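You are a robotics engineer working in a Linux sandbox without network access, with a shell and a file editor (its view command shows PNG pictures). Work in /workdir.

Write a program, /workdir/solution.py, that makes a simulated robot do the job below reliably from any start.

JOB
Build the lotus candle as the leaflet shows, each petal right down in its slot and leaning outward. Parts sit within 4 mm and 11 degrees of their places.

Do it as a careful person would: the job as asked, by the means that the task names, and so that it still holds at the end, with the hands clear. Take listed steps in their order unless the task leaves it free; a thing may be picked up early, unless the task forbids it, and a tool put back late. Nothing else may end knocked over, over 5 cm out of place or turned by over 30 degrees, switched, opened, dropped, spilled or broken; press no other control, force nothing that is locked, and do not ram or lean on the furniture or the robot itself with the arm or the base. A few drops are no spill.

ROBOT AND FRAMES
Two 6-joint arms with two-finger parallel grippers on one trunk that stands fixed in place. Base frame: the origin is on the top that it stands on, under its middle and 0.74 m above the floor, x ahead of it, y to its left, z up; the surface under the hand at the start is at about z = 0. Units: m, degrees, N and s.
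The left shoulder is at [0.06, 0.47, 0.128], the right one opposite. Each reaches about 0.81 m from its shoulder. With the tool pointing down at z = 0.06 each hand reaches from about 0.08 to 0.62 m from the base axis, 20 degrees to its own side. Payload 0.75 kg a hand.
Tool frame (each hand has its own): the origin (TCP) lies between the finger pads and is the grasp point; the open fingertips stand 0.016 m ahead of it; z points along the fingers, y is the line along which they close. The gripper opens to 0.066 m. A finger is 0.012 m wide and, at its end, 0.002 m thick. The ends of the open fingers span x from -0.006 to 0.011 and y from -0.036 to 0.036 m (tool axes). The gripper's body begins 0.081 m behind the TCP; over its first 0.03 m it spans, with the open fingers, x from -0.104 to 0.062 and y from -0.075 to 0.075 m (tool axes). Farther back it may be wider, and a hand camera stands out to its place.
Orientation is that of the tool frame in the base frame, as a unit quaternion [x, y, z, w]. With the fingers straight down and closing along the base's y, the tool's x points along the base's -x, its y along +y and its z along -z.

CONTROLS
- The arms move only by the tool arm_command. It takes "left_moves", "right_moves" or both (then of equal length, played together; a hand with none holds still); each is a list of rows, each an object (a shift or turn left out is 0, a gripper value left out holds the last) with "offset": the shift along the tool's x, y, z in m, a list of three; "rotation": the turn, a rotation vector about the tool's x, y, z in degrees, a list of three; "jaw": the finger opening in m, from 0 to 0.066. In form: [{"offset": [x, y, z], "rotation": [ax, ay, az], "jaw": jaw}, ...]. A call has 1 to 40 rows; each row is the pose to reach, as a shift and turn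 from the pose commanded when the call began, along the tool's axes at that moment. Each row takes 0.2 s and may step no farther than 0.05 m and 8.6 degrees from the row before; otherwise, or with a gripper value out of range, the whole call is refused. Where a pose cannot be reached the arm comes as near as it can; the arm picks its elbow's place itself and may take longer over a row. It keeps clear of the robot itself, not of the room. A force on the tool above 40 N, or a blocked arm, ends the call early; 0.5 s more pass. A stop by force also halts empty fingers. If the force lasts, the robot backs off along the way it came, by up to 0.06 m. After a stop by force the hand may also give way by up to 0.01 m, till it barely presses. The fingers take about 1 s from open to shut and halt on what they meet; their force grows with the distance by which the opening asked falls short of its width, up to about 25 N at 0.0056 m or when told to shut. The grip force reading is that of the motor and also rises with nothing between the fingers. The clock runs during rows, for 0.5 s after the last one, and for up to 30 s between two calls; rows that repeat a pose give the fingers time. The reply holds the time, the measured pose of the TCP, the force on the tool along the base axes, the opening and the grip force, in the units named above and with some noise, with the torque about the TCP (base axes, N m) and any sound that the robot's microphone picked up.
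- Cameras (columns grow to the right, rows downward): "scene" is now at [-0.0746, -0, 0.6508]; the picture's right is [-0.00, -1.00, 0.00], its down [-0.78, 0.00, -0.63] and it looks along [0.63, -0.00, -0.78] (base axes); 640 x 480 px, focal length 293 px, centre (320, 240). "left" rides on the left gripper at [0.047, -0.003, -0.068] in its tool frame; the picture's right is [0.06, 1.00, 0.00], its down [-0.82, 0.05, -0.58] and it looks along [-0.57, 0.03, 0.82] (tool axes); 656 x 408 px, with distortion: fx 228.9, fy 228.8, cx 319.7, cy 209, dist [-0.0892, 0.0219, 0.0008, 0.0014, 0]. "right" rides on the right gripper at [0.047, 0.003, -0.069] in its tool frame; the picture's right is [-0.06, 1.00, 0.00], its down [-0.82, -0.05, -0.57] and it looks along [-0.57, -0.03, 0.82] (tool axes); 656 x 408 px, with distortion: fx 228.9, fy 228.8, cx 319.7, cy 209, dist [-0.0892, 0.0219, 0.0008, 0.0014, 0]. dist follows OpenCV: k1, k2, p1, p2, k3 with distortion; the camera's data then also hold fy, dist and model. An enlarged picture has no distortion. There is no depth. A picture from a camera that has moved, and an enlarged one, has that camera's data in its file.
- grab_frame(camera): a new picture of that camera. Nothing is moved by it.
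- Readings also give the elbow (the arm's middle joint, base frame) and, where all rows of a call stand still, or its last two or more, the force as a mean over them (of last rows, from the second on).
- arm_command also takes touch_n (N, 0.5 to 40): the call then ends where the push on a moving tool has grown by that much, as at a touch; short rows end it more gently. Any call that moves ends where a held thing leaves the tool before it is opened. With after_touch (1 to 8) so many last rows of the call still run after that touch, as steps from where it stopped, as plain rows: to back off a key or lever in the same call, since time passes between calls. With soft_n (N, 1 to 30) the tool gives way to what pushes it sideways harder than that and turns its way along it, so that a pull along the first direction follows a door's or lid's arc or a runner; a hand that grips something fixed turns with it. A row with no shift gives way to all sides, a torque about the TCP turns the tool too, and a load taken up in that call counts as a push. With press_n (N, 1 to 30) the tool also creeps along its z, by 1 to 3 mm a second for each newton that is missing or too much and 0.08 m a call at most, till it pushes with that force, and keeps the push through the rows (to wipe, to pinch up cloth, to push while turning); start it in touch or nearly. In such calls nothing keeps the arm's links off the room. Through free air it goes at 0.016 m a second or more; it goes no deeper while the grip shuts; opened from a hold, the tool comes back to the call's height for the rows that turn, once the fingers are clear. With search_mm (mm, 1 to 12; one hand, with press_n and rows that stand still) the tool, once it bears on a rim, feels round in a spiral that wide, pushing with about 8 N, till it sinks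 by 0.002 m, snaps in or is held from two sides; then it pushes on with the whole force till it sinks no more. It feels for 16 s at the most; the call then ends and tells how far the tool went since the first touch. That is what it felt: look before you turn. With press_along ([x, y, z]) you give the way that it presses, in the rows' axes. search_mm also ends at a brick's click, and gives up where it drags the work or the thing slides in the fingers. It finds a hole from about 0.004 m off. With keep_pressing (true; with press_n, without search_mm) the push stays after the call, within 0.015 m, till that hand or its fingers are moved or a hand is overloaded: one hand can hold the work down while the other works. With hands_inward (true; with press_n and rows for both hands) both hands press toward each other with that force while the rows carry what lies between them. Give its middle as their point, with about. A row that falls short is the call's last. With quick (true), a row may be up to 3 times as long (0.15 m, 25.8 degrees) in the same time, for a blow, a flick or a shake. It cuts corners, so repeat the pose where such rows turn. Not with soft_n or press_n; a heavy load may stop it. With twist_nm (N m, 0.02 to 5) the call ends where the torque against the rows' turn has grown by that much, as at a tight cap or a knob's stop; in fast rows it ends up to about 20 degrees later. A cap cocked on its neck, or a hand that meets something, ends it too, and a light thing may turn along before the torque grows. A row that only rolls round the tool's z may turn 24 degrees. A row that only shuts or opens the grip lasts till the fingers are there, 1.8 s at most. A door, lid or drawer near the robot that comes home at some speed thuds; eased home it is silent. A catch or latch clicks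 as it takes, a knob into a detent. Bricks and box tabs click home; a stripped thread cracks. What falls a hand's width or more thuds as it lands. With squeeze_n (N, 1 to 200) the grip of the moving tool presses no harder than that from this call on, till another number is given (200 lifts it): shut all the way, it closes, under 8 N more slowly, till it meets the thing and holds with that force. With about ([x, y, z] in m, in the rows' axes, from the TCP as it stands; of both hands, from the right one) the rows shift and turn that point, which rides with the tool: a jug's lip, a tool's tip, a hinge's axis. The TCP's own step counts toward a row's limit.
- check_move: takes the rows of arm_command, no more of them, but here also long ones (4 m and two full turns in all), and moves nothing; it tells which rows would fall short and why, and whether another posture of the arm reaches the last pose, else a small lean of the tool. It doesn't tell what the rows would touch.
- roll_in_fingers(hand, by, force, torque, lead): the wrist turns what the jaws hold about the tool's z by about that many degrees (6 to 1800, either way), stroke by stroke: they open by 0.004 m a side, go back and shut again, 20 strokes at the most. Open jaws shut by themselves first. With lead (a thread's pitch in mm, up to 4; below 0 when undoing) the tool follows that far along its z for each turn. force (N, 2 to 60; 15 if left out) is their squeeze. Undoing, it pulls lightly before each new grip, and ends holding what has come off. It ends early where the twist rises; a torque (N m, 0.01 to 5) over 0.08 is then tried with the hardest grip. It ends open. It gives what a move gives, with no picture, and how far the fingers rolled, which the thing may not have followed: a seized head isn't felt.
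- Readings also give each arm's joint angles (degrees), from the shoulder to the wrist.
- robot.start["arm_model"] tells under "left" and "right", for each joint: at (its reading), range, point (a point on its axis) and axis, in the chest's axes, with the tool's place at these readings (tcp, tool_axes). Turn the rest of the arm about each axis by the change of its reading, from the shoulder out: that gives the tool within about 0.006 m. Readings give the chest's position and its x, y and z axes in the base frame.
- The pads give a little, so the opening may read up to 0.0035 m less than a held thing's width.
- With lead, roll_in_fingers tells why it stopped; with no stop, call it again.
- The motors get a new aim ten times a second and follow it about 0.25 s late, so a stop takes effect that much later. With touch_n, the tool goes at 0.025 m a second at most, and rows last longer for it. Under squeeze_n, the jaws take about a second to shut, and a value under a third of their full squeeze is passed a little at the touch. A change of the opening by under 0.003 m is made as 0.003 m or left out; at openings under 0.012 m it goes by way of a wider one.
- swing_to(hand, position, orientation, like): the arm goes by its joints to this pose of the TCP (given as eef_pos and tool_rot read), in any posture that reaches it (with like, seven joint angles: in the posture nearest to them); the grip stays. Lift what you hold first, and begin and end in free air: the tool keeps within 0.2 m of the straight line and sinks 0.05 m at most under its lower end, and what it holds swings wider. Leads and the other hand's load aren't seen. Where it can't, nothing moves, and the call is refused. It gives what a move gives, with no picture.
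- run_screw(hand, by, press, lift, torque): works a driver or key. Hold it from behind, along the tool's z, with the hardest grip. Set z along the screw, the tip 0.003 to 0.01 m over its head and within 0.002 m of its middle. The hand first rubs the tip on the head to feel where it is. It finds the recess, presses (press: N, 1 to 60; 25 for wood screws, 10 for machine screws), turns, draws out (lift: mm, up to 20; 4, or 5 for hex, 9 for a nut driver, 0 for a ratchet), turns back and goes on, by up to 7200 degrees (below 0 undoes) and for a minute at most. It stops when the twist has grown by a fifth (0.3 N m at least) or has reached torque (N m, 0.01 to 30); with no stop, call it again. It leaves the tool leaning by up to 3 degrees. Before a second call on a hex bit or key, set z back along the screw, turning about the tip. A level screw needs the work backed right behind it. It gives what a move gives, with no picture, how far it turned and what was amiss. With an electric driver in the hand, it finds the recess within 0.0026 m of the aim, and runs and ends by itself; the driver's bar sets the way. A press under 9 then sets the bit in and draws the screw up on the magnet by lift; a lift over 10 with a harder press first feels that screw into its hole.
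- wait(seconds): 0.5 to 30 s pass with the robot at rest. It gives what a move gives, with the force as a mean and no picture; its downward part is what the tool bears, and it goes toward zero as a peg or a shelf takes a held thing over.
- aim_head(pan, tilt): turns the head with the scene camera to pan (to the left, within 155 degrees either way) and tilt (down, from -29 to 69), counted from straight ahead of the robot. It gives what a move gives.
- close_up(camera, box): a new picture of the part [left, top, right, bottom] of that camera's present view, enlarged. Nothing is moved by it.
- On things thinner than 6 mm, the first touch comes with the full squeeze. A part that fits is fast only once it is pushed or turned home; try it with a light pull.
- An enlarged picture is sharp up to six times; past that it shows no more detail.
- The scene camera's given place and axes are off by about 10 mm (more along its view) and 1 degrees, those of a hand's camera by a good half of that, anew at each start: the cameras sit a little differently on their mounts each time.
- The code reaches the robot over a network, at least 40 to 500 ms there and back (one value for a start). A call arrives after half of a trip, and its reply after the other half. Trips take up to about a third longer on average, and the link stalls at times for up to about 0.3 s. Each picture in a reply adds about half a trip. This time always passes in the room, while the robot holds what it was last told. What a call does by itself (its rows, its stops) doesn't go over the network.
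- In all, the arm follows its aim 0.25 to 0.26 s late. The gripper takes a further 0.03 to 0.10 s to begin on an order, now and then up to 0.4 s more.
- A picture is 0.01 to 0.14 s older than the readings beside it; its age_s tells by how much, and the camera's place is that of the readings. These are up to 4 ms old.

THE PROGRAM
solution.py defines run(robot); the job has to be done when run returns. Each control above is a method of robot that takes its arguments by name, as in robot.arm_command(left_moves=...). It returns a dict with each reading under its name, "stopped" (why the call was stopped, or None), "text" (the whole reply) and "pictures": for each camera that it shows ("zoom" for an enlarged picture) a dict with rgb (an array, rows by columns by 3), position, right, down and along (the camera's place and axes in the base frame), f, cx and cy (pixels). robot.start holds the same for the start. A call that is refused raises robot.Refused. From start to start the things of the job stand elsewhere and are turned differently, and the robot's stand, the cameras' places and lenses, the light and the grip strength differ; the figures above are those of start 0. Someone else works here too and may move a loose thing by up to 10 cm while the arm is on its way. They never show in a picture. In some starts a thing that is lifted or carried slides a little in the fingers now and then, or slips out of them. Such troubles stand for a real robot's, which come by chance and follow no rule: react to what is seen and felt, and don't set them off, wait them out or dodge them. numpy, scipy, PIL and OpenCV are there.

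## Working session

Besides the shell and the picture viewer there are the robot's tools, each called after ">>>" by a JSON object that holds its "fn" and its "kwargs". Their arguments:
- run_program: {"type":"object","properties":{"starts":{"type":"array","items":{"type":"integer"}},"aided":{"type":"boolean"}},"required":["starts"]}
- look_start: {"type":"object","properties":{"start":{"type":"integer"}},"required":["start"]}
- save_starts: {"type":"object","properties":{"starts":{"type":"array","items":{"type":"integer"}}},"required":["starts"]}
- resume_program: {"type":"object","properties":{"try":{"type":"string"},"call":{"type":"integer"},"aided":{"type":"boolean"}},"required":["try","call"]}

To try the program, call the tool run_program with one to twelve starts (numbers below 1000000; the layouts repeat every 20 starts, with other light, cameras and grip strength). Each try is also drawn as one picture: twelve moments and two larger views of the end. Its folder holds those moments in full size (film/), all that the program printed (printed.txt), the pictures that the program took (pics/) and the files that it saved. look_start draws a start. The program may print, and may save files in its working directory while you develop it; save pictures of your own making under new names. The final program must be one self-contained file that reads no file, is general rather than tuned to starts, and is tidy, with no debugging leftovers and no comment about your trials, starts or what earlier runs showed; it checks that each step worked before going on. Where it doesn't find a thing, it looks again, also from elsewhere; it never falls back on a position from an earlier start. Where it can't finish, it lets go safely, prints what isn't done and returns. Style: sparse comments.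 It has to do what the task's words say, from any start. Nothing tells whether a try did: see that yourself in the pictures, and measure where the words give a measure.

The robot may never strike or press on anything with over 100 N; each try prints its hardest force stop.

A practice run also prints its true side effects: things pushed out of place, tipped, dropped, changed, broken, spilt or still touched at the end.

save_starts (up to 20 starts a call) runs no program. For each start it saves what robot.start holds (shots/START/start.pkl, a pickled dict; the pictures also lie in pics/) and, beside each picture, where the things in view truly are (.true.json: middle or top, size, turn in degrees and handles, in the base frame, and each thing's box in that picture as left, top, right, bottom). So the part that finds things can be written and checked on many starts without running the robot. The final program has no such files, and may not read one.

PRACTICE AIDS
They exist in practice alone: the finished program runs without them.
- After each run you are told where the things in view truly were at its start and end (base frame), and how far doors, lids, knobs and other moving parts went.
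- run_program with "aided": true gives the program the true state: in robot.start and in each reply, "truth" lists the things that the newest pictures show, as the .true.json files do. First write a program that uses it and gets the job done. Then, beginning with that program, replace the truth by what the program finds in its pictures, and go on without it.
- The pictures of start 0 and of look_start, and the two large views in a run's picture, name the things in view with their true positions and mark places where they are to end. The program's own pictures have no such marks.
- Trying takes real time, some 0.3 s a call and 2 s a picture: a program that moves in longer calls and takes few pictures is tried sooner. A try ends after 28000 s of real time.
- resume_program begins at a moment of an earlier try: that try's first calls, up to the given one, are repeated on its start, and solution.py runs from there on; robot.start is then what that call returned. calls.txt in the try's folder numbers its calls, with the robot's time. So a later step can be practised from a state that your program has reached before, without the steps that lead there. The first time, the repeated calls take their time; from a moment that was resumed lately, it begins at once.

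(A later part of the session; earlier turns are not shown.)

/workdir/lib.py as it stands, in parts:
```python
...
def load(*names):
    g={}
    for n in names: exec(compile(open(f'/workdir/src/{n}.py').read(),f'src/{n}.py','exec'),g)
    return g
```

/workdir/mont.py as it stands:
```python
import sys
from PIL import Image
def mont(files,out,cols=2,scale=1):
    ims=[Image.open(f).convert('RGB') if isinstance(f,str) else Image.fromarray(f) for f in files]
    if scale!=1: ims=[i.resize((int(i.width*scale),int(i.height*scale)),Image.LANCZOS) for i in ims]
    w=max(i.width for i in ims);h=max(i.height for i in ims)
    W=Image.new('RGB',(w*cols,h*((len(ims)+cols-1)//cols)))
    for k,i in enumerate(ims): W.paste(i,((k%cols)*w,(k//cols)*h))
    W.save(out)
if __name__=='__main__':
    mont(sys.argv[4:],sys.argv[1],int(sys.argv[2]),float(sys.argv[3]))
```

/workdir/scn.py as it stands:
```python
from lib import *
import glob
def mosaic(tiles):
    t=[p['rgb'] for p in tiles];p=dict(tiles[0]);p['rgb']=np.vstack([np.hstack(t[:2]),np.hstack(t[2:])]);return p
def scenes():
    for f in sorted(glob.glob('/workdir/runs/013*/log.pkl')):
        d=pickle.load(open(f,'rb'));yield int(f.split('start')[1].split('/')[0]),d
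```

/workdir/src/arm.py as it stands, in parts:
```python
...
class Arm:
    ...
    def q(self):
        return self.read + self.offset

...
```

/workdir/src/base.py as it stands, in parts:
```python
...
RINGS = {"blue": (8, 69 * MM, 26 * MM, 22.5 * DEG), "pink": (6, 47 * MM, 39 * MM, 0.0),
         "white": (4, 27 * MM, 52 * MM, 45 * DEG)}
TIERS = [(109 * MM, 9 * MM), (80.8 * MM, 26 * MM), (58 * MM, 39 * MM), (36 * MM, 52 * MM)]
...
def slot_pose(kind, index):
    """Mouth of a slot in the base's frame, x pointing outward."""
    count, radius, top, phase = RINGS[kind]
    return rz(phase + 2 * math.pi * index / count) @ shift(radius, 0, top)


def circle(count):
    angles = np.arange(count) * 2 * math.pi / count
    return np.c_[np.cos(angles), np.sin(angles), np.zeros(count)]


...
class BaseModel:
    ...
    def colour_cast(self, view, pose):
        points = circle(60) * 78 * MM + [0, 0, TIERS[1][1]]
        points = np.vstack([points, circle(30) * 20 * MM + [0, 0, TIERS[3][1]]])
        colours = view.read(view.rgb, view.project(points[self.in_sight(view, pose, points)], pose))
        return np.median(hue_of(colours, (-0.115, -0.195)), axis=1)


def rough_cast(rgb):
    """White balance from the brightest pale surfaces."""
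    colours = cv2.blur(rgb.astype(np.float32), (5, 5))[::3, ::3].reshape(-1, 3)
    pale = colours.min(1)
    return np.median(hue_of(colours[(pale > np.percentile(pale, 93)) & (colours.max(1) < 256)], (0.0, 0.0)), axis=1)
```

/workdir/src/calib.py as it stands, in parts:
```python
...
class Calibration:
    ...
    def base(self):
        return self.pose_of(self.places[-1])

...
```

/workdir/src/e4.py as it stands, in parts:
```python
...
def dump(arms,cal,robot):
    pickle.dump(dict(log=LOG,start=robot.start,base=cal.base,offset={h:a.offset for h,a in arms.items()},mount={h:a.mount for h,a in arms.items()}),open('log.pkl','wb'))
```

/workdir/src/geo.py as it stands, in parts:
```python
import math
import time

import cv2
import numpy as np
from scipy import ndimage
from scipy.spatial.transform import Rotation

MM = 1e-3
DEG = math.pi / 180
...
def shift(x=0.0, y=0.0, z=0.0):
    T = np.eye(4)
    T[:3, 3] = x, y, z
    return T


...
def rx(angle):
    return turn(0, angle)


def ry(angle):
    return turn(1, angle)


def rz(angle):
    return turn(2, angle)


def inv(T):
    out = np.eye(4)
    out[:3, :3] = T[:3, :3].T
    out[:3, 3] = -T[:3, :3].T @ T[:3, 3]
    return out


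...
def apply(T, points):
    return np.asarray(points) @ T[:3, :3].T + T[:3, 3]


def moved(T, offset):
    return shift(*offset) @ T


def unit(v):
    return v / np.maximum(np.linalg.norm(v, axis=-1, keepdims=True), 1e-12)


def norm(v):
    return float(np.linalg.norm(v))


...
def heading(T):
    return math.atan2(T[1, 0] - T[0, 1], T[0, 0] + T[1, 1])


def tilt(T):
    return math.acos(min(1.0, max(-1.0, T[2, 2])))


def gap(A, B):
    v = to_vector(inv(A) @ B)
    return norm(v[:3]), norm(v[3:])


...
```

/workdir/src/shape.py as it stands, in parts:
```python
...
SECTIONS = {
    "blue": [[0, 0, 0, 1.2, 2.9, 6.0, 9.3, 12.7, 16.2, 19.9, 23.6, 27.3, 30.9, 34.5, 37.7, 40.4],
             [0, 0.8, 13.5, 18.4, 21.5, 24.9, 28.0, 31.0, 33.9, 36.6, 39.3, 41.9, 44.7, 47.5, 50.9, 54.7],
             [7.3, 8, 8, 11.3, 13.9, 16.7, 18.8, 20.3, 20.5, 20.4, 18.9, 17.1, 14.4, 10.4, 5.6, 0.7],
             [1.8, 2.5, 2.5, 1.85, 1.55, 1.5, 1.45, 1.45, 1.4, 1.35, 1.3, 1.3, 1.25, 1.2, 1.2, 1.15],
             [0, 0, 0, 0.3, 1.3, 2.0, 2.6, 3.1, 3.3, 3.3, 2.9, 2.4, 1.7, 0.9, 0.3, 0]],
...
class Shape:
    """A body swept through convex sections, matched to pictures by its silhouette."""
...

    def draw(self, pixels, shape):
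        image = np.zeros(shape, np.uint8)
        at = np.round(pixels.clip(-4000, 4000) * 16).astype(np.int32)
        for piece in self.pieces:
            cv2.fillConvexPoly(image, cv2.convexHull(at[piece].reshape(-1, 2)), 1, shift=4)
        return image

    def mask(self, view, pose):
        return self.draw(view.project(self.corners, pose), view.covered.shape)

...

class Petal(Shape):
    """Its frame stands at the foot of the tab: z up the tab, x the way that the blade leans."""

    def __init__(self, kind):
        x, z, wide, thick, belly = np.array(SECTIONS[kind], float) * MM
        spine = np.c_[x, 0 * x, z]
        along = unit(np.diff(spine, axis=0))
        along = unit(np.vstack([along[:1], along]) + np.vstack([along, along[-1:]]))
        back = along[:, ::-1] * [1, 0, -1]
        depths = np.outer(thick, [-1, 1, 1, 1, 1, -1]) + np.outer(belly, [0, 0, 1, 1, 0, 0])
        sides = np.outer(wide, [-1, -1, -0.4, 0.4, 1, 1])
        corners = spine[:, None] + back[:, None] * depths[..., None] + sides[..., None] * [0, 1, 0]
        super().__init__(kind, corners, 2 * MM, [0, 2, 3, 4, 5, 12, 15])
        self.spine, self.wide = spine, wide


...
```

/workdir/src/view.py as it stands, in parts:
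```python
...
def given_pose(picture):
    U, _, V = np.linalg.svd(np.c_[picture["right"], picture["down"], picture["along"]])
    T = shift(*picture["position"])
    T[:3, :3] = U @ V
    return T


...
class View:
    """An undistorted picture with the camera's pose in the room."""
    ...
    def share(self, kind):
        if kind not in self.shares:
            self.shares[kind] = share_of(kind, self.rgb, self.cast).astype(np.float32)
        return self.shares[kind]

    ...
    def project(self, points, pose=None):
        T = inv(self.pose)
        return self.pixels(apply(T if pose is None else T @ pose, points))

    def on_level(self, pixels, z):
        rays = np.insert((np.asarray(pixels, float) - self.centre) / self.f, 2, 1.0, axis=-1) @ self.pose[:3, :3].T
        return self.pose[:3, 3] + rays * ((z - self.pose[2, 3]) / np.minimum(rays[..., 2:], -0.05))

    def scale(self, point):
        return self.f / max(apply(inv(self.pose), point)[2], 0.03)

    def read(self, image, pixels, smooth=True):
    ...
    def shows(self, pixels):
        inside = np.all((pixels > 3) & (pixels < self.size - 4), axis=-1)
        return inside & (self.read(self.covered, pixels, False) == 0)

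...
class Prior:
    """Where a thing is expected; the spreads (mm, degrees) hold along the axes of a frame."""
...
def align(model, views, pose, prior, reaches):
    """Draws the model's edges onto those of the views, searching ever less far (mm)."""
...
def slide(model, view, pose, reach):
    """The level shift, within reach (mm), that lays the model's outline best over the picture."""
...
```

```bash
cd /workdir
python3 - <<'EOF'
s=open('/workdir/src/shape.py').read()
i=s.index('class Petal(');
s=s[:i]+'''class Body(Shape):
    """A shape that is picked up. Its grip sites are points, each with the half width along y there."""

    def __init__(self, kind, corners, spacing, joints, sites):
        super().__init__(kind, corners, spacing, joints)
        self.sites = sites
        self.middle = sites[0][0]
        self.cloud, self.skin = surface(corners, 4 * MM), surface(corners, 1.2 * MM)

    def resting(self, turned, level=0.0):
        """The pose, turned like that, with the middle over the origin and the lowest point on the level."""
        pose = turned @ shift(*-self.middle)
        return moved(pose, [0, 0, level - apply(pose, self.corners)[..., 2].min()])


class Petal(Body):
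    """Its frame stands at the foot of the tab: z up the tab, x the way that the blade leans."""

    turns = [np.eye(4)]
    depth = 12 * MM
    lean = 3.5 * DEG

    def __init__(self, kind):
        x, z, wide, thick, belly = np.array(SECTIONS[kind], float) * MM
        spine = np.c_[x, 0 * x, z]
        along = unit(np.diff(spine, axis=0))
        along = unit(np.vstack([along[:1], along]) + np.vstack([along, along[-1:]]))
        back = along[:, ::-1] * [1, 0, -1]
        depths = np.outer(thick, [-1, 1, 1, 1, 1, -1]) + np.outer(belly, [0, 0, 1, 1, 0, 0])
        sides = np.outer(wide, [-1, -1, -0.4, 0.4, 1, 1])
        corners = spine[:, None] + back[:, None] * depths[..., None] + sides[..., None] * [0, 1, 0]
        sites = [((spine[8] + spine[9]) / 2, wide[8]), (np.array([0, 0, 5 * MM]), wide[1])]
        super().__init__(kind, corners, 2 * MM, [0, 2, 3, 4, 5, 12, 15], sites)
        heel, tip = corners[1, 1], corners[-1, 1]
        self.face_up = math.atan2(tip[2] - heel[2], tip[0] - heel[0])
        self.face_down = -math.pi + math.atan2(along[7, 2], along[7, 0])
        self.flat = [self.face_up, self.face_down]
        weight = spine[7] + back[7] * MM
        self.upright = (-math.atan2(weight[0], weight[2]), math.pi - math.atan2(*(spine[-1] - weight)[[0, 2]]))
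        self.rest = self.face_up


class Candle(Body):
    turns = [rz(angle * DEG) for angle in range(0, 360, 15)]
    depth = 16 * MM
    lean = 0.0
    height = 70.7 * MM
    flat = [0.0, 90 * DEG]
    upright = (0.0, 0.0)
    rest = 0.0

    def __init__(self):
        rings = [(13.4, 0), (15.5, 2.1), (15.5, 68.6), (13.4, 70.7)]
        corners = np.array([circle(32) * radius + [0, 0, z] for radius, z in rings]) * MM
        super().__init__("wax", corners, 3 * MM, None, [(np.array([0, 0, 58 * MM]), 15.5 * MM)])


def surface(corners, spacing):
    """Points all over a swept body, about that far apart."""
    def steps(a, b):
        count = int(np.linalg.norm(b - a, axis=-1).max() / spacing) + 1
        return [a + (b - a) * i / count for i in range(count)]

    lids = [np.broadcast_to(section.mean(0), section.shape) for section in corners[[0, -1]]]
    sections = [lids[0], *corners, lids[1]]
    rings = [ring for a, b in zip(sections, sections[1:]) for ring in steps(a, b)]
    points = np.array([p for ring in rings for a, b in zip(ring, np.roll(ring, -1, 0)) for p in steps(a, b)])
    return points[np.unique(np.round(points / (0.5 * spacing)), axis=0, return_index=True)[1]]


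def stack(sections):
    """Corners from rectangles (mm), each given as z, x from, x to, y from, y to."""
    return np.array([[[a, c, z], [b, c, z], [b, d, z], [a, d, z]] for z, a, b, c, d in sections]) * MM


SHAPES = {"blue": Petal("blue"), "pink": Petal("pink"), "white": Petal("white"), "wax": Candle()}
RACK_TOP = 20 * MM
RACK = Shape("wood", stack([(z, -105, 105, -105, 105) for z in (0, RACK_TOP / MM)]), 6 * MM)
LEAFLET = Shape("paper", stack([(0, 0, 4, -211, 211), (262, 151, 155, -211, 211)]), 10 * MM)
'''
open('/workdir/src/shape.py','w').write(s)
EOF
cat > src/room.py <<'EOF'


# ---------------------------------------------------------------- the hand and what it must clear

FINGER = stack([(16, -4, 8, 0, 2), (0, -8.5, 12.5, 0.8, 8), (-38, -26, 23, 3, 25), (-50, -31, 31, 3, 29),
                (-70, -27, 27, 3, 33)])
FINGER_POINTS = surface(FINGER, 5.5 * MM)
HAND_POINTS = np.vstack([surface(stack([(low, *plan), (high, *plan)]), 10 * MM) for low, high, *plan in [
    (-104, -68, -41, 35, -81, 81), (-100, -65, 35, 67, -16, 16), (-140, -92, -112, -41, -30, 30),
    (-240, -104, -38, 38, -38, 38)]])
PAD_MIDDLE, FINGERTIP = 2 * MM, 16 * MM


def both_sides(points, opening):
    points = points + [0, opening / 2, 0]
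    return np.stack([points, points * [1, -1, 1]])


def hand_points(opening):
    return np.vstack([*both_sides(FINGER_POINTS, opening), HAND_POINTS])


class Part:
    """A petal or the candle. It stands in a rack or in a slot of the base, or else it is loose."""

    def __init__(self, shape, pose, racked=False):
        self.shape, self.pose, self.racked = shape, pose, racked
        self.slot = None
        self.examined = False

    @property
    def middle(self):
        return apply(self.pose, self.shape.middle)


class Heights:
    """The top of whatever stands at each millimetre of the table."""

    corner = np.array([-0.3, -0.85])
    size = np.array([1200, 1700])

    def __init__(self, grid=None):
        self.grid = np.zeros(self.size[::-1], np.float32) if grid is None else grid.copy()

    def cells(self, points):
        return ((points[..., :2] - self.corner) / MM + 0.5).astype(np.int32).clip(0, self.size - 1)

    def at(self, points):
        cells = self.cells(np.asarray(points))
        return self.grid[cells[..., 1], cells[..., 0]]

    def clearance(self, points):
        return (points[..., 2] - self.at(points)).min(-1)

    def window(self, cells, rim):
        low, high = np.maximum(cells.min(0) - rim, 0), cells.max(0) + rim + 1
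        return self.grid[low[1]:high[1], low[0]:high[0]], cells - low

    def add_prism(self, outline, top):
        window, cells = self.window(self.cells(outline), 0)
        np.maximum(window, cv2.fillConvexPoly(np.zeros_like(window), cells, top), out=window)

    def add_points(self, points, grow):
        window, cells = self.window(self.cells(points), grow)
        layer = np.zeros_like(window)
        np.maximum.at(layer, (cells[:, 1], cells[:, 0]), points[:, 2] + grow * MM)
        np.maximum(window, cv2.dilate(layer, disc(grow)), out=window)


def disc(radius):
    return cv2.getStructuringElement(cv2.MORPH_ELLIPSE, (2 * radius + 1, 2 * radius + 1))


class Room:
    def __init__(self, shoulders):
        self.shoulders = shoulders
        self.base = self.leaflet = None
        self.racks, self.parts = [], []

    @property
    def seated(self):
        return {part.slot: part for part in self.parts if part.slot}

    def seat(self, slot, base=None):
        """Where the foot of a part belongs."""
        return (self.base if base is None else base) @ slot_pose(*slot) @ shift(z=-SHAPES[slot[0]].depth)

    def move_base(self, base):
        for part in self.seated.values():
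            part.pose = base @ inv(self.base) @ part.pose
        self.base = base

    def floor(self, grow=2 * MM):
        """Heights of all that is not picked up, widened by grow."""
        heights = Heights()
        for radius, top in TIERS:
            heights.add_prism(apply(self.base, circle(48) * (radius + grow)), top)
        for rack in self.racks:
            heights.add_prism(apply(rack, RACK.corners[0] + np.sign(RACK.corners[0]) * grow), RACK_TOP)
        if self.leaflet is not None:
            _, (back, half, top) = LEAFLET.corners[:, 2]
            for share in np.linspace(0.01, 1, 60):
                plan = np.array([[share * back - 10 * MM - 2 * grow, half + 2 * grow, 0], [back + 0.02, half + 2 * grow, 0]])
                heights.add_prism(apply(self.leaflet, np.vstack([plan, plan[::-1] * [1, -1, 1]])), share * top + grow)
        for radius, top in [(55 * MM, 0.12), (40 * MM, 1.0)]:
            heights.add_prism(circle(24) * (radius + grow), top)
        for shoulder in self.shoulders:
            heights.add_prism(apply(rz(22.5 * DEG), circle(8) * (112 * MM + grow)) + shoulder, 14 * MM)
            heights.add_prism(stack([(0, -260, 0, -70, 70)])[0] + shoulder, 0.08)
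            for radius, top in [(70 * MM, 0.09), (48 * MM, 0.2)]:
                heights.add_prism(circle(24) * (radius + grow) + shoulder, top)
        return heights

    def heights(self, without=None):
        heights = self.floor()
        for part in self.parts:
            if part is not without:
                heights.add_points(apply(part.pose, part.shape.skin), 2 if part.slot or part.examined else 4)
                if part.shape.kind == "wax":
                    heights.add_points(apply(part.pose, [[0, 0, part.shape.height + 10 * MM]]), 5)
        return heights
EOF
cat > src/find.py <<'EOF'


# ---------------------------------------------------------------- finding things in pictures

def patches(mask):
    """The mask's connected patches, largest first."""
    count, labels, stats, _ = cv2.connectedComponentsWithStats(mask.astype(np.uint8))
    for label in 1 + np.argsort(-stats[1:, cv2.CC_STAT_AREA])[:60]:
        x, y, w, h, _ = stats[label]
        yield np.argwhere(labels[y:y + h, x:x + w] == label)[:, ::-1] + [x, y]


def on_table(points):
    return (points[..., 0] > -0.14) & (points[..., 0] < 0.76) & (np.abs(points[..., 1]) < 0.68)


def area_of(view, pixels, z):
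    point = view.on_level(pixels.mean(0), z)
    return point, len(pixels) / view.scale(point) ** 2


def spot_base(view):
    """Roughly where the green of the base is, or None."""
    green = cv2.morphologyEx((view.share("green") > 0.6).astype(np.uint8), cv2.MORPH_OPEN, disc(1))
    paler = view.rgb[..., 1] > 60
    for pixels in patches(cv2.morphologyEx(green * paler, cv2.MORPH_CLOSE, disc(int(view.f / 50)))):
        point, area = area_of(view, pixels, 0.035)
        if on_table(point) and 0.003 < area < 0.04:
            return point * [1, 1, 0]
    return None


def fit_base(model, view, guess, turns, reach):
    """The best fit of the base, turned from the guess by one of the angles and shifted by up to reach (mm)."""
    tries = sorted((slide(model, view, guess @ rz(angle * DEG), reach) for angle in turns), key=lambda t: -t[1])
    reaches = [r for r in (8, 6, 6, 5, 4, 3, 2, 1.5, 1, 0.6, 0.4) if r <= reach / 2]
    return max((align(model, [view], pose, Prior(pose, 20, 6), reaches) for pose, _ in tries[:3]), key=lambda f: f.score)


def level_prior(pose, mm, degrees, frame=None):
    return Prior(pose, [mm, mm, 0.3], [0.2, 0.2, degrees], frame)


def find_racks(view):
    racks = []
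    wood = cv2.morphologyEx((view.share("wood") > 0.5).astype(np.uint8), cv2.MORPH_OPEN, disc(2))
    for pixels in patches(wood):
        point, area = area_of(view, pixels, RACK_TOP)
        if on_table(point) and 0.008 < area < 0.07:
            plan = view.on_level(pixels, RACK_TOP)[:, :2] / MM
            centre, _, angle = cv2.minAreaRect(plan.astype(np.float32))
            pose = shift(*np.array(centre) * MM) @ rz(angle * DEG)
            fit = align(RACK, [view], pose, level_prior(pose, 30, 15), [20, 14, 10, 6, 4, 2, 1.5])
            if fit.score > 0.35:
                racks.append(fit.pose)
    return racks


def find_leaflet(view, base):
    pose, score = shift(base[0, 3] + 0.22, base[1, 3]), 0.0
    for step, count, reach in [(6, 6, 160), (2, 3, 25), (0.7, 3, 6)]:
        tries = [slide(LEAFLET, view, pose @ rz(i * step * DEG), reach) for i in range(-count, count + 1)]
        pose, score = max(tries, key=lambda t: t[1])
    return pose if score > 0.12 else None


def outline_points(shape, view, pose):
    corners = view.project(shape.corners, pose)
    zoom = 60 / max(np.ptp(corners, axis=(0, 1)).max(), 1)
    origin = corners.min((0, 1))
    inner = cv2.erode(shape.draw((corners - origin) * zoom + 2, (65, 65)), disc(1))
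    return (np.argwhere(inner)[:, ::-1] - 2) / zoom + origin


def filling(shape, view, pose):
    """The share of the silhouette that has the shape's colour."""
    inside = outline_points(shape, view, pose)
    inside = inside[view.shows(inside)]
    return float(np.mean(view.read(view.share(shape.kind), inside) > 0.4)) if len(inside) > 10 else 0.0


class Finder:
    """Explains the patches of one colour in a view by poses of the shape."""

    cell = 1.5 * MM

    def __init__(self, view, shape, room, known):
        self.view, self.shape, self.room = view, shape, room
        self.floor = room.floor(0.0)
        colour = cv2.morphologyEx((view.share(shape.kind) > 0.5).astype(np.uint8), cv2.MORPH_OPEN, disc(1))
        self.image = colour.astype(np.float32) * 2 - 1
        self.image[view.covered > 0] = 0
        if room.leaflet is not None and apply(inv(room.leaflet), view.pose[:3, 3])[0] < 0:
            self.image[LEAFLET.mask(view, room.leaflet) > 0] = 0
        for part in known:
            self.explain(part.shape, part.pose, 2.5)

    def explain(self, shape, pose, rim):
        reach = int(rim * MM * self.view.scale(pose[:3, 3]) + 0.5)
        hidden = cv2.dilate(shape.mask(self.view, pose), disc(min(max(reach, 1), 12))) > 0
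        self.image[hidden & (self.image > 0)] = 0

    def anchors(self):
        """The thickest points of the unexplained patches, thickest first."""
        depth = cv2.distanceTransform((self.image > 0).astype(np.uint8), cv2.DIST_L2, 3)
        for pixels in patches(self.image > 0):
            point, area = area_of(self.view, pixels, 0.02)
            thick = depth[pixels[:, 1], pixels[:, 0]]
            if on_table(point) and 1.5e-4 < area < 0.012 and thick.max() > 2.5 * MM * self.view.scale(point):
                yield pixels[thick.argmax()].astype(float)

    def families(self, anchor):
        """Groups of trial poses, each with whether it is racked and whether it is free to tilt."""
        shape, point = self.shape, self.view.on_level(anchor, 0.03)
        turned = [rz(angle * DEG) for angle in range(0, 360, 15)]
        for rack in self.room.racks if shape.kind in RINGS else []:
            if np.abs(apply(inv(rack), point)[:2]).max() < 0.125:
                stands = [rz(heading(rack) + i * 90 * DEG) @ ry(shape.lean) for i in range(4)]
                yield [shape.resting(T, RACK_TOP - shape.depth) for T in stands], True, False
        around = self.floor.at(self.view.on_level(anchor, 0.015) + circle(12) * 0.02)
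        levels = sorted({float(around.min()), float(min(around.max(), TIERS[-1][1]))})
        yield [shape.resting(T @ ry(pitch), z) for T in turned for pitch in shape.flat for z in levels], False, False
        tips = [rz(2 * math.pi * i / n) @ rx(angle * DEG) @ rz(-2 * math.pi * i / n)
                for angle, n in ((22, 6), (45, 8), (70, 10)) for i in range(n)]
        yield [shape.resting(T @ tip @ ry(pitch), sum(levels) / len(levels))
               for T in turned[::2] for tip in tips for pitch in shape.flat], False, True

    def best_poses(self, anchor, trials, count):
        view, shape = self.view, self.shape
        step = self.cell * view.scale(view.on_level(anchor, 0.02))
        half, play = 38, 14
        line = np.arange(-half - play, half + play + 1) * step
        grid = anchor + np.stack(np.meshgrid(line, line), -1)
        crop = view.read(self.image, grid) * view.shows(grid)
        ranked = []
        for trial in trials:
            centre = apply(trial, shape.cloud).mean(0)
            pose = moved(trial, view.on_level(anchor, centre[2]) - centre)
            inside = shape.draw((view.project(shape.corners, pose) - anchor) / step + half, (2 * half + 1,) * 2)
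            template = 1.5 * inside.astype(np.float32) - 0.5 * cv2.dilate(inside, disc(2)).astype(np.float32)
            _, score, _, place = cv2.minMaxLoc(cv2.matchTemplate(crop, template, cv2.TM_CCORR))
            goal = view.on_level(anchor + (np.array(place) - play) * step, centre[2])
            ranked.append((score, moved(trial, goal - centre)))
        chosen = []
        for _, pose in sorted(ranked, key=lambda t: -t[0]):
            if len(chosen) < count and all(gap(pose, other)[1] > 28 * DEG for other in chosen):
                chosen.append(pose)
        return chosen

    def fit(self, pose, racked, free, views):
        shape = self.shape
        frame = shift(*apply(pose, shape.middle))
        prior = Prior(pose, 12, 20, frame) if free else Prior(pose, [12, 12, 1], [1, 1, 15], frame)
        with shape.above(shape.depth + MM if racked else -1):
            fit = align(shape, views, pose, prior, [8, 6, 4, 3, 2, 1.5, 1, 0.6][0 if free else 2:])
        fit.score *= np.mean([filling(shape, view, fit.pose) for view in views]) / (0.85 if racked else 1)
        return fit

    def part_at(self, anchor, views, enough):
        """The part that fits best there, and its score."""
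        best, top = None, 0.0
        for trials, racked, free in self.families(anchor):
            for pose in self.best_poses(anchor, trials, 1 if racked else 6 if free else 3):
                fit = self.fit(pose, racked, free, views)
                points = apply(fit.pose, self.shape.cloud)
                height = 0.0 if racked else np.percentile(points[:, 2] - self.floor.at(points), 3)
                score = fit.score - 0.05 * free - 20 * max(-height - 3 * MM, 0) - 5 * max(height - 6 * MM, 0)
                if score > top:
                    best, top = Part(self.shape, fit.pose, racked), score
            if top > enough:
                break
        return best, top

    def parts(self):
        found = []
        for _ in range(24):
            anchor = next(self.anchors(), None)
            if anchor is None:
                break
            part, score = self.part_at(anchor, [self.view], 0.72)
            if score > 0.3:
                found.append((part, score))
                self.explain(part.shape, part.pose, 3)
            reach = int(14 * MM * self.view.scale(self.view.on_level(anchor, 0.02)))
            cv2.circle(self.image, tuple(anchor.astype(int)), reach, 0.0, -1)
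        return found
EOF
python3 - <<'EOF'
s=open('/workdir/src/shape.py').read()
s=s.replace('''    def draw(self''','''    @contextmanager
    def above(self, height):
        """Leaves out what lies below that height, as hidden in a slot."""
        self.lowest = height
        try:
            yield
        finally:
            self.lowest = -1.0

    def draw(self''')
open('/workdir/src/shape.py','w').write(s)
s=open('/workdir/src/geo.py').read()
s=s.replace("import time\n","import time\nfrom contextlib import contextmanager\n").replace("from scipy import ndimage\n","")
open('/workdir/src/geo.py','w').write(s)
s=open('/workdir/src/view.py').read()
s=s.replace('''        if kind not in self.shares:
''','''        if kind == "paper" and kind not in self.shares:
            self.shares[kind] = np.log(self.rgb.mean(2) + 10)
        if kind not in self.shares:
''')
open('/workdir/src/view.py','w').write(s)
s=open('/workdir/src/base.py').read()
s=s.replace('''    count, radius, top, phase = RINGS[kind]
''','''    count, radius, top, phase = RINGS.get(kind, (1, 0.0, TIERS[-1][1], 0.0))
''')
open('/workdir/src/base.py','w').write(s)
EOF
cat > t4.py <<'EOF'
from scn import *
globals().update(load('geo','kin','view','base','shape','room','find'))
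from mont import mont
for k,sh in SHAPES.items(): print(k,np.array(sh.flat)/DEG,np.array(sh.upright)/DEG,len(sh.cloud),len(sh.skin))
print(len(FINGER_POINTS),len(HAND_POINTS))
ims=[]
for s,d in scenes():
    t0=time.time();p=mosaic(d['two']);v=View(p,given_pose(p),rough_cast(p['rgb']))
    b=[t for t in d['start']['truth'] if t['name']=='lotus base'][0];B=shift(*b['centre'][:2])@rz((b['yaw']+90)*DEG)
    z=View(d['base'],given_pose(d['base']),v.cast);m=BaseModel()
    c=spot_base(v);f=fit_base(m,z,shift(*c),range(-90,90,6),20);v.cast=m.colour_cast(z,f.pose);v.shares={}
    print(s,'base',round(f.score,2),(c-f.pose[:3,3])*1e3,round(heading(inv(B)@f.pose)/DEG,1),round(time.time()-t0,1))
    v.pose=B@inv(f.pose)@v.pose;room=Room([np.array([.06,y,0]) for y in(.47,-.47)]);room.base=B
    room.racks=find_racks(v);room.leaflet=find_leaflet(v,B);out=[];print(' ',len(room.racks),room.leaflet[:2,3],round(time.time()-t0,1))
    for k,sh in SHAPES.items():
        for part,sc in Finder(v,sh,room,[]).parts():
            room.parts.append(part);T=[t for t in d['start']['truth'] if 'petal' in t['name']]
            size=np.ptp(sh.corners,axis=(0,1));ctr=apply(part.pose,sh.corners.min((0,1))+size/2);t=min(T,key=lambda t:norm(t['centre']-ctr));e=norm(t['centre']-ctr)*1e3
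            out.append('%s%s%.2f'%(k[0],'R' if part.racked else 'L',sc)+(' e%d'%e if e<30 else '')+('' if part.racked else ' t%d/%d'%(tilt(part.pose)/DEG,t['tilt'])))
    print('  ',', '.join(out),round(time.time()-t0,1));pickle.dump(([(p.shape.kind,p.pose,p.racked) for p in room.parts],room.racks,room.leaflet,B),open(f'v/room{s}.pkl','wb'))
    im=p['rgb'].copy()
    for sh,P in[(RACK,r) for r in room.racks]+[(LEAFLET,room.leaflet)]+[(q.shape,q.pose) for q in room.parts]:
        cv2.drawContours(im,cv2.findContours(sh.mask(v,P),0,1)[0],-1,(255,255,0),1)
    ims.append(im[170:750,200:1100])
mont(ims,'v/a.png',2,.9)
EOF
python3 t4.py
```

```text
blue [  53.89 -139.47] [-23.82 132.12] 563 4271
pink [  68.77 -119.18] [-13.08 150.11] 479 3637
white [  81.58 -102.76] [ -5.69 166.69] 403 2982
wax [ 0. 90.] [0. 0.] 785 7169
552 1705
10 base 0.84 [-16.6    3.17   5.01] -1.2 1.4
  2 [ 0.53 -0.13] 2.5
   bR1.05 e1, bR1.01 e1, bL1.00 e1 t53/54, bL0.99 e3 t53/54, bR1.11 e2, bR1.12 e2, bR1.12 e2, bL0.95 e1 t36/39, pL0.93 e7 t60/44, pL0.94 e2 t68/69, pR1.10 e2, pR1.10 e2, pR1.10 e2, pR1.10 e1, wL0.33 t81/54, wL0.37 t39/54, wL0.52 t84/54, wR1.05, wR1.04, wR1.06 e2, wR1.05, wL0.92 t0/69 12.7
15 base 0.8 [-17.97   2.24   7.44] -0.7 1.1
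  2 [ 0.47 -0.1 ] 2.1
   bR1.10 e0, bR1.00 e0, bR1.00 e20, bR1.12 e0, bR1.11 e0, bR1.15 e1, bL0.96 e0 t53/54, bL0.88 e0 t53/54, pL0.95 e0 t68/69, pL0.99 e0 t69/69, pR1.11 e0, pR1.10 e0, pR1.10 e0, pR1.11 e0, wL0.36 t45/54, wR1.07, wR1.05, wR1.08 e0, wR1.05, wL0.90 t0/69 20.0
16 base 0.82 [-11.43   2.31  -5.68] -1.2 1.3
  2 [ 0.54 -0.11] 2.3
   bR1.02 e0, bR1.09 e1, bR1.05 e0, bR1.15 e0, bR1.11 e1, bR1.13 e1, bR1.11 e0, bL0.96 e0 t53/54, pL0.96 e1 t69/69, pR1.12 e1, pR1.12 e1, pR1.10 e1, pR1.11 e1, pR1.10 e1, wL0.37 t111/4, wL0.37 t59/4, wR1.07 e0, wR1.06, wR1.06, wL0.66 t46/4, wR1.02, wL0.94 t0/4 17.0
18 base 0.82 [-17.14   3.43   2.97] 0.1 1.2
  2 [ 0.53 -0.17] 2.3
   bR1.00 e1, bR1.16 e1, bR0.88 e20, bR1.17 e1, bR1.11 e1, bR1.01 e1, bL0.95 e2 t27/29, bL0.98 e1 t54/54, pR0.48 e24, pR1.11 e1, pR1.11 e1, pR1.11 e0, pR1.10 e1, pL0.72 e2 t69/69, pR0.89 e1, wL0.33 t102/29, wL0.37 t46/29, wL0.35 t49/29, wR1.06, wR1.05, wR1.07 e0, wR1.05, wL0.93 t0/4 23.2
3 base 0.84 [-13.87   1.99   0.56] 0.6 1.0
  2 [ 0.48 -0.04] 1.9
   bR1.05 e1, bR1.11 e2, bR1.10 e1, bL0.98 e3 t53/54, bR1.12 e2, bR1.09 e2, bL0.99 e3 t54/54, bR1.02 e1, pL0.87 e2 t68/59, pR1.11 e2, pR1.11 e1, pR1.10 e2, pR1.10 e1, pR1.11 e1, wR1.05, wR1.06, wR1.07 e1, wR1.04, wL0.93 t0/59 2.9
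4 base 0.8 [-13.77  -0.2   -1.42] -0.5 1.3
  2 [ 0.5  -0.01] 2.4
   bR0.96 e0, bR1.11 e2, bR1.11 e1, bR1.12 e1, bR1.10 e1, bR1.17 e1, bL0.73 e1 t54/54, bL0.41 e14 t151/51, pR1.09 e1, pR1.13 e1, pR1.13 e1, pR1.11 e1, pR1.12 e1, pR1.11 e1, wL0.31 t81/4, wL0.50 t153/4, wR1.07 e0, wR1.08, wR1.07, wR1.04, wL0.32 t118/54, wL0.44 t102/4, wL0.31 t49/4, wL0.30 t158/4, wL0.90 t0/4 11.0
```

```bash
cd /workdir && ls -la . src && wc -l src/*.py
```

```text
.:
total 540
drwxr-xr-x  8 agent agent   4096 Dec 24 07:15 .
drwxr-xr-x 22 root  root    4096 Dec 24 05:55 ..
-rw-r--r--  1 agent agent   1093 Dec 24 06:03 an1.py
-rw-r--r--  1 agent agent   1319 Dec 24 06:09 an2.py
-rw-r--r--  1 agent agent   1124 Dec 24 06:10 an3.py
-rw-r--r--  1 agent agent   1654 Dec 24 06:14 an4.py
-rw-r--r--  1 agent agent   1573 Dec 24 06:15 an5.py
-rw-r--r--  1 agent agent   6598 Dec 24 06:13 ba_base.py
-rw-r--r--  1 agent agent 418505 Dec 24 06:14 ba_views.pkl
-rw-r--r--  1 agent agent   1541 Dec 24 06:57 carve.py
-rw-r--r--  1 agent agent   2300 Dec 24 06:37 fitpetal.py
-rw-r--r--  1 agent agent   3039 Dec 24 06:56 fitpetal2.py
-rw-r--r--  1 agent agent    232 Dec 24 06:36 lib.py
-rw-r--r--  1 agent agent    569 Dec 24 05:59 mont.py
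drwxr-xr-x  2 agent agent   4096 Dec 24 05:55 pics
drwxr-xr-x 20 agent agent   4096 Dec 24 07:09 runs
-rw-r--r--  1 agent agent    322 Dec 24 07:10 scn.py
drwxr-xr-x 22 agent agent   4096 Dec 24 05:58 shots
-rw-r--r--  1 agent agent  21718 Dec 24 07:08 solution.py
drwxr-xr-x  2 agent agent   4096 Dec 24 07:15 src
drwxr-xr-x  3 agent agent   4096 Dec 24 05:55 start0
-rw-r--r--  1 agent agent    807 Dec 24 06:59 t1.py
-rw-r--r--  1 agent agent   2272 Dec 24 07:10 t2.py
-rw-r--r--  1 agent agent   1848 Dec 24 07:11 t3.py
-rw-r--r--  1 agent agent   1990 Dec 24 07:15 t4.py
drwxr-xr-x  2 agent agent   4096 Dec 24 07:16 v

src:
total 144
drwxr-xr-x 2 agent agent 4096 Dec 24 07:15 .
drwxr-xr-x 8 agent agent 4096 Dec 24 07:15 ..
-rw-r--r-- 1 agent agent 7806 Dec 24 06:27 arm.py
-rw-r--r-- 1 agent agent 5969 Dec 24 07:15 base.py
-rw-r--r-- 1 agent agent 2716 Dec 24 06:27 calib.py
-rw-r--r-- 1 agent agent  859 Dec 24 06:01 e1.py
-rw-r--r-- 1 agent agent 1554 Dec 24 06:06 e2.py
-rw-r--r-- 1 agent agent  833 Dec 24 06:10 e3.py
-rw-r--r-- 1 agent agent 3682 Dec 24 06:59 e4.py
-rw-r--r-- 1 agent agent 2146 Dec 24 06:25 e4run.py
-rw-r--r-- 1 agent agent 5074 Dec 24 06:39 e5.py
-rw-r--r-- 1 agent agent 5296 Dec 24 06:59 e6.py
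-rw-r--r-- 1 agent agent  422 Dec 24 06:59 e6h.py
-rw-r--r-- 1 agent agent  653 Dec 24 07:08 e7.py
-rw-r--r-- 1 agent agent 1858 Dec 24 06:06 exp2.py
-rw-r--r-- 1 agent agent 1944 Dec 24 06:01 exp_common.py
-rw-r--r-- 1 agent agent 9212 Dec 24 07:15 find.py
-rw-r--r-- 1 agent agent 1654 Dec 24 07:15 geo.py
-rw-r--r-- 1 agent agent 2940 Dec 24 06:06 kin.py
-rw-r--r-- 1 agent agent 5671 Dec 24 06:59 petal.py
-rw-r--r-- 1 agent agent 4923 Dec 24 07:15 room.py
-rw-r--r-- 1 agent agent 1519 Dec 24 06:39 sections_tmp.py
-rw-r--r-- 1 agent agent 9184 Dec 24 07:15 shape.py
-rw-r--r-- 1 agent agent 8795 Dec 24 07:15 view.py
  186 src/arm.py
  116 src/base.py
   60 src/calib.py
   16 src/e1.py
   32 src/e2.py
   17 src/e3.py
   67 src/e4.py
   40 src/e4run.py
   80 src/e5.py
   76 src/e6.py
   10 src/e6h.py
   11 src/e7.py
   40 src/exp2.py
   34 src/exp_common.py
  186 src/find.py
   93 src/geo.py
   68 src/kin.py
   93 src/petal.py
  121 src/room.py
    2 src/sections_tmp.py
  178 src/shape.py
  197 src/view.py
 1723 total
```

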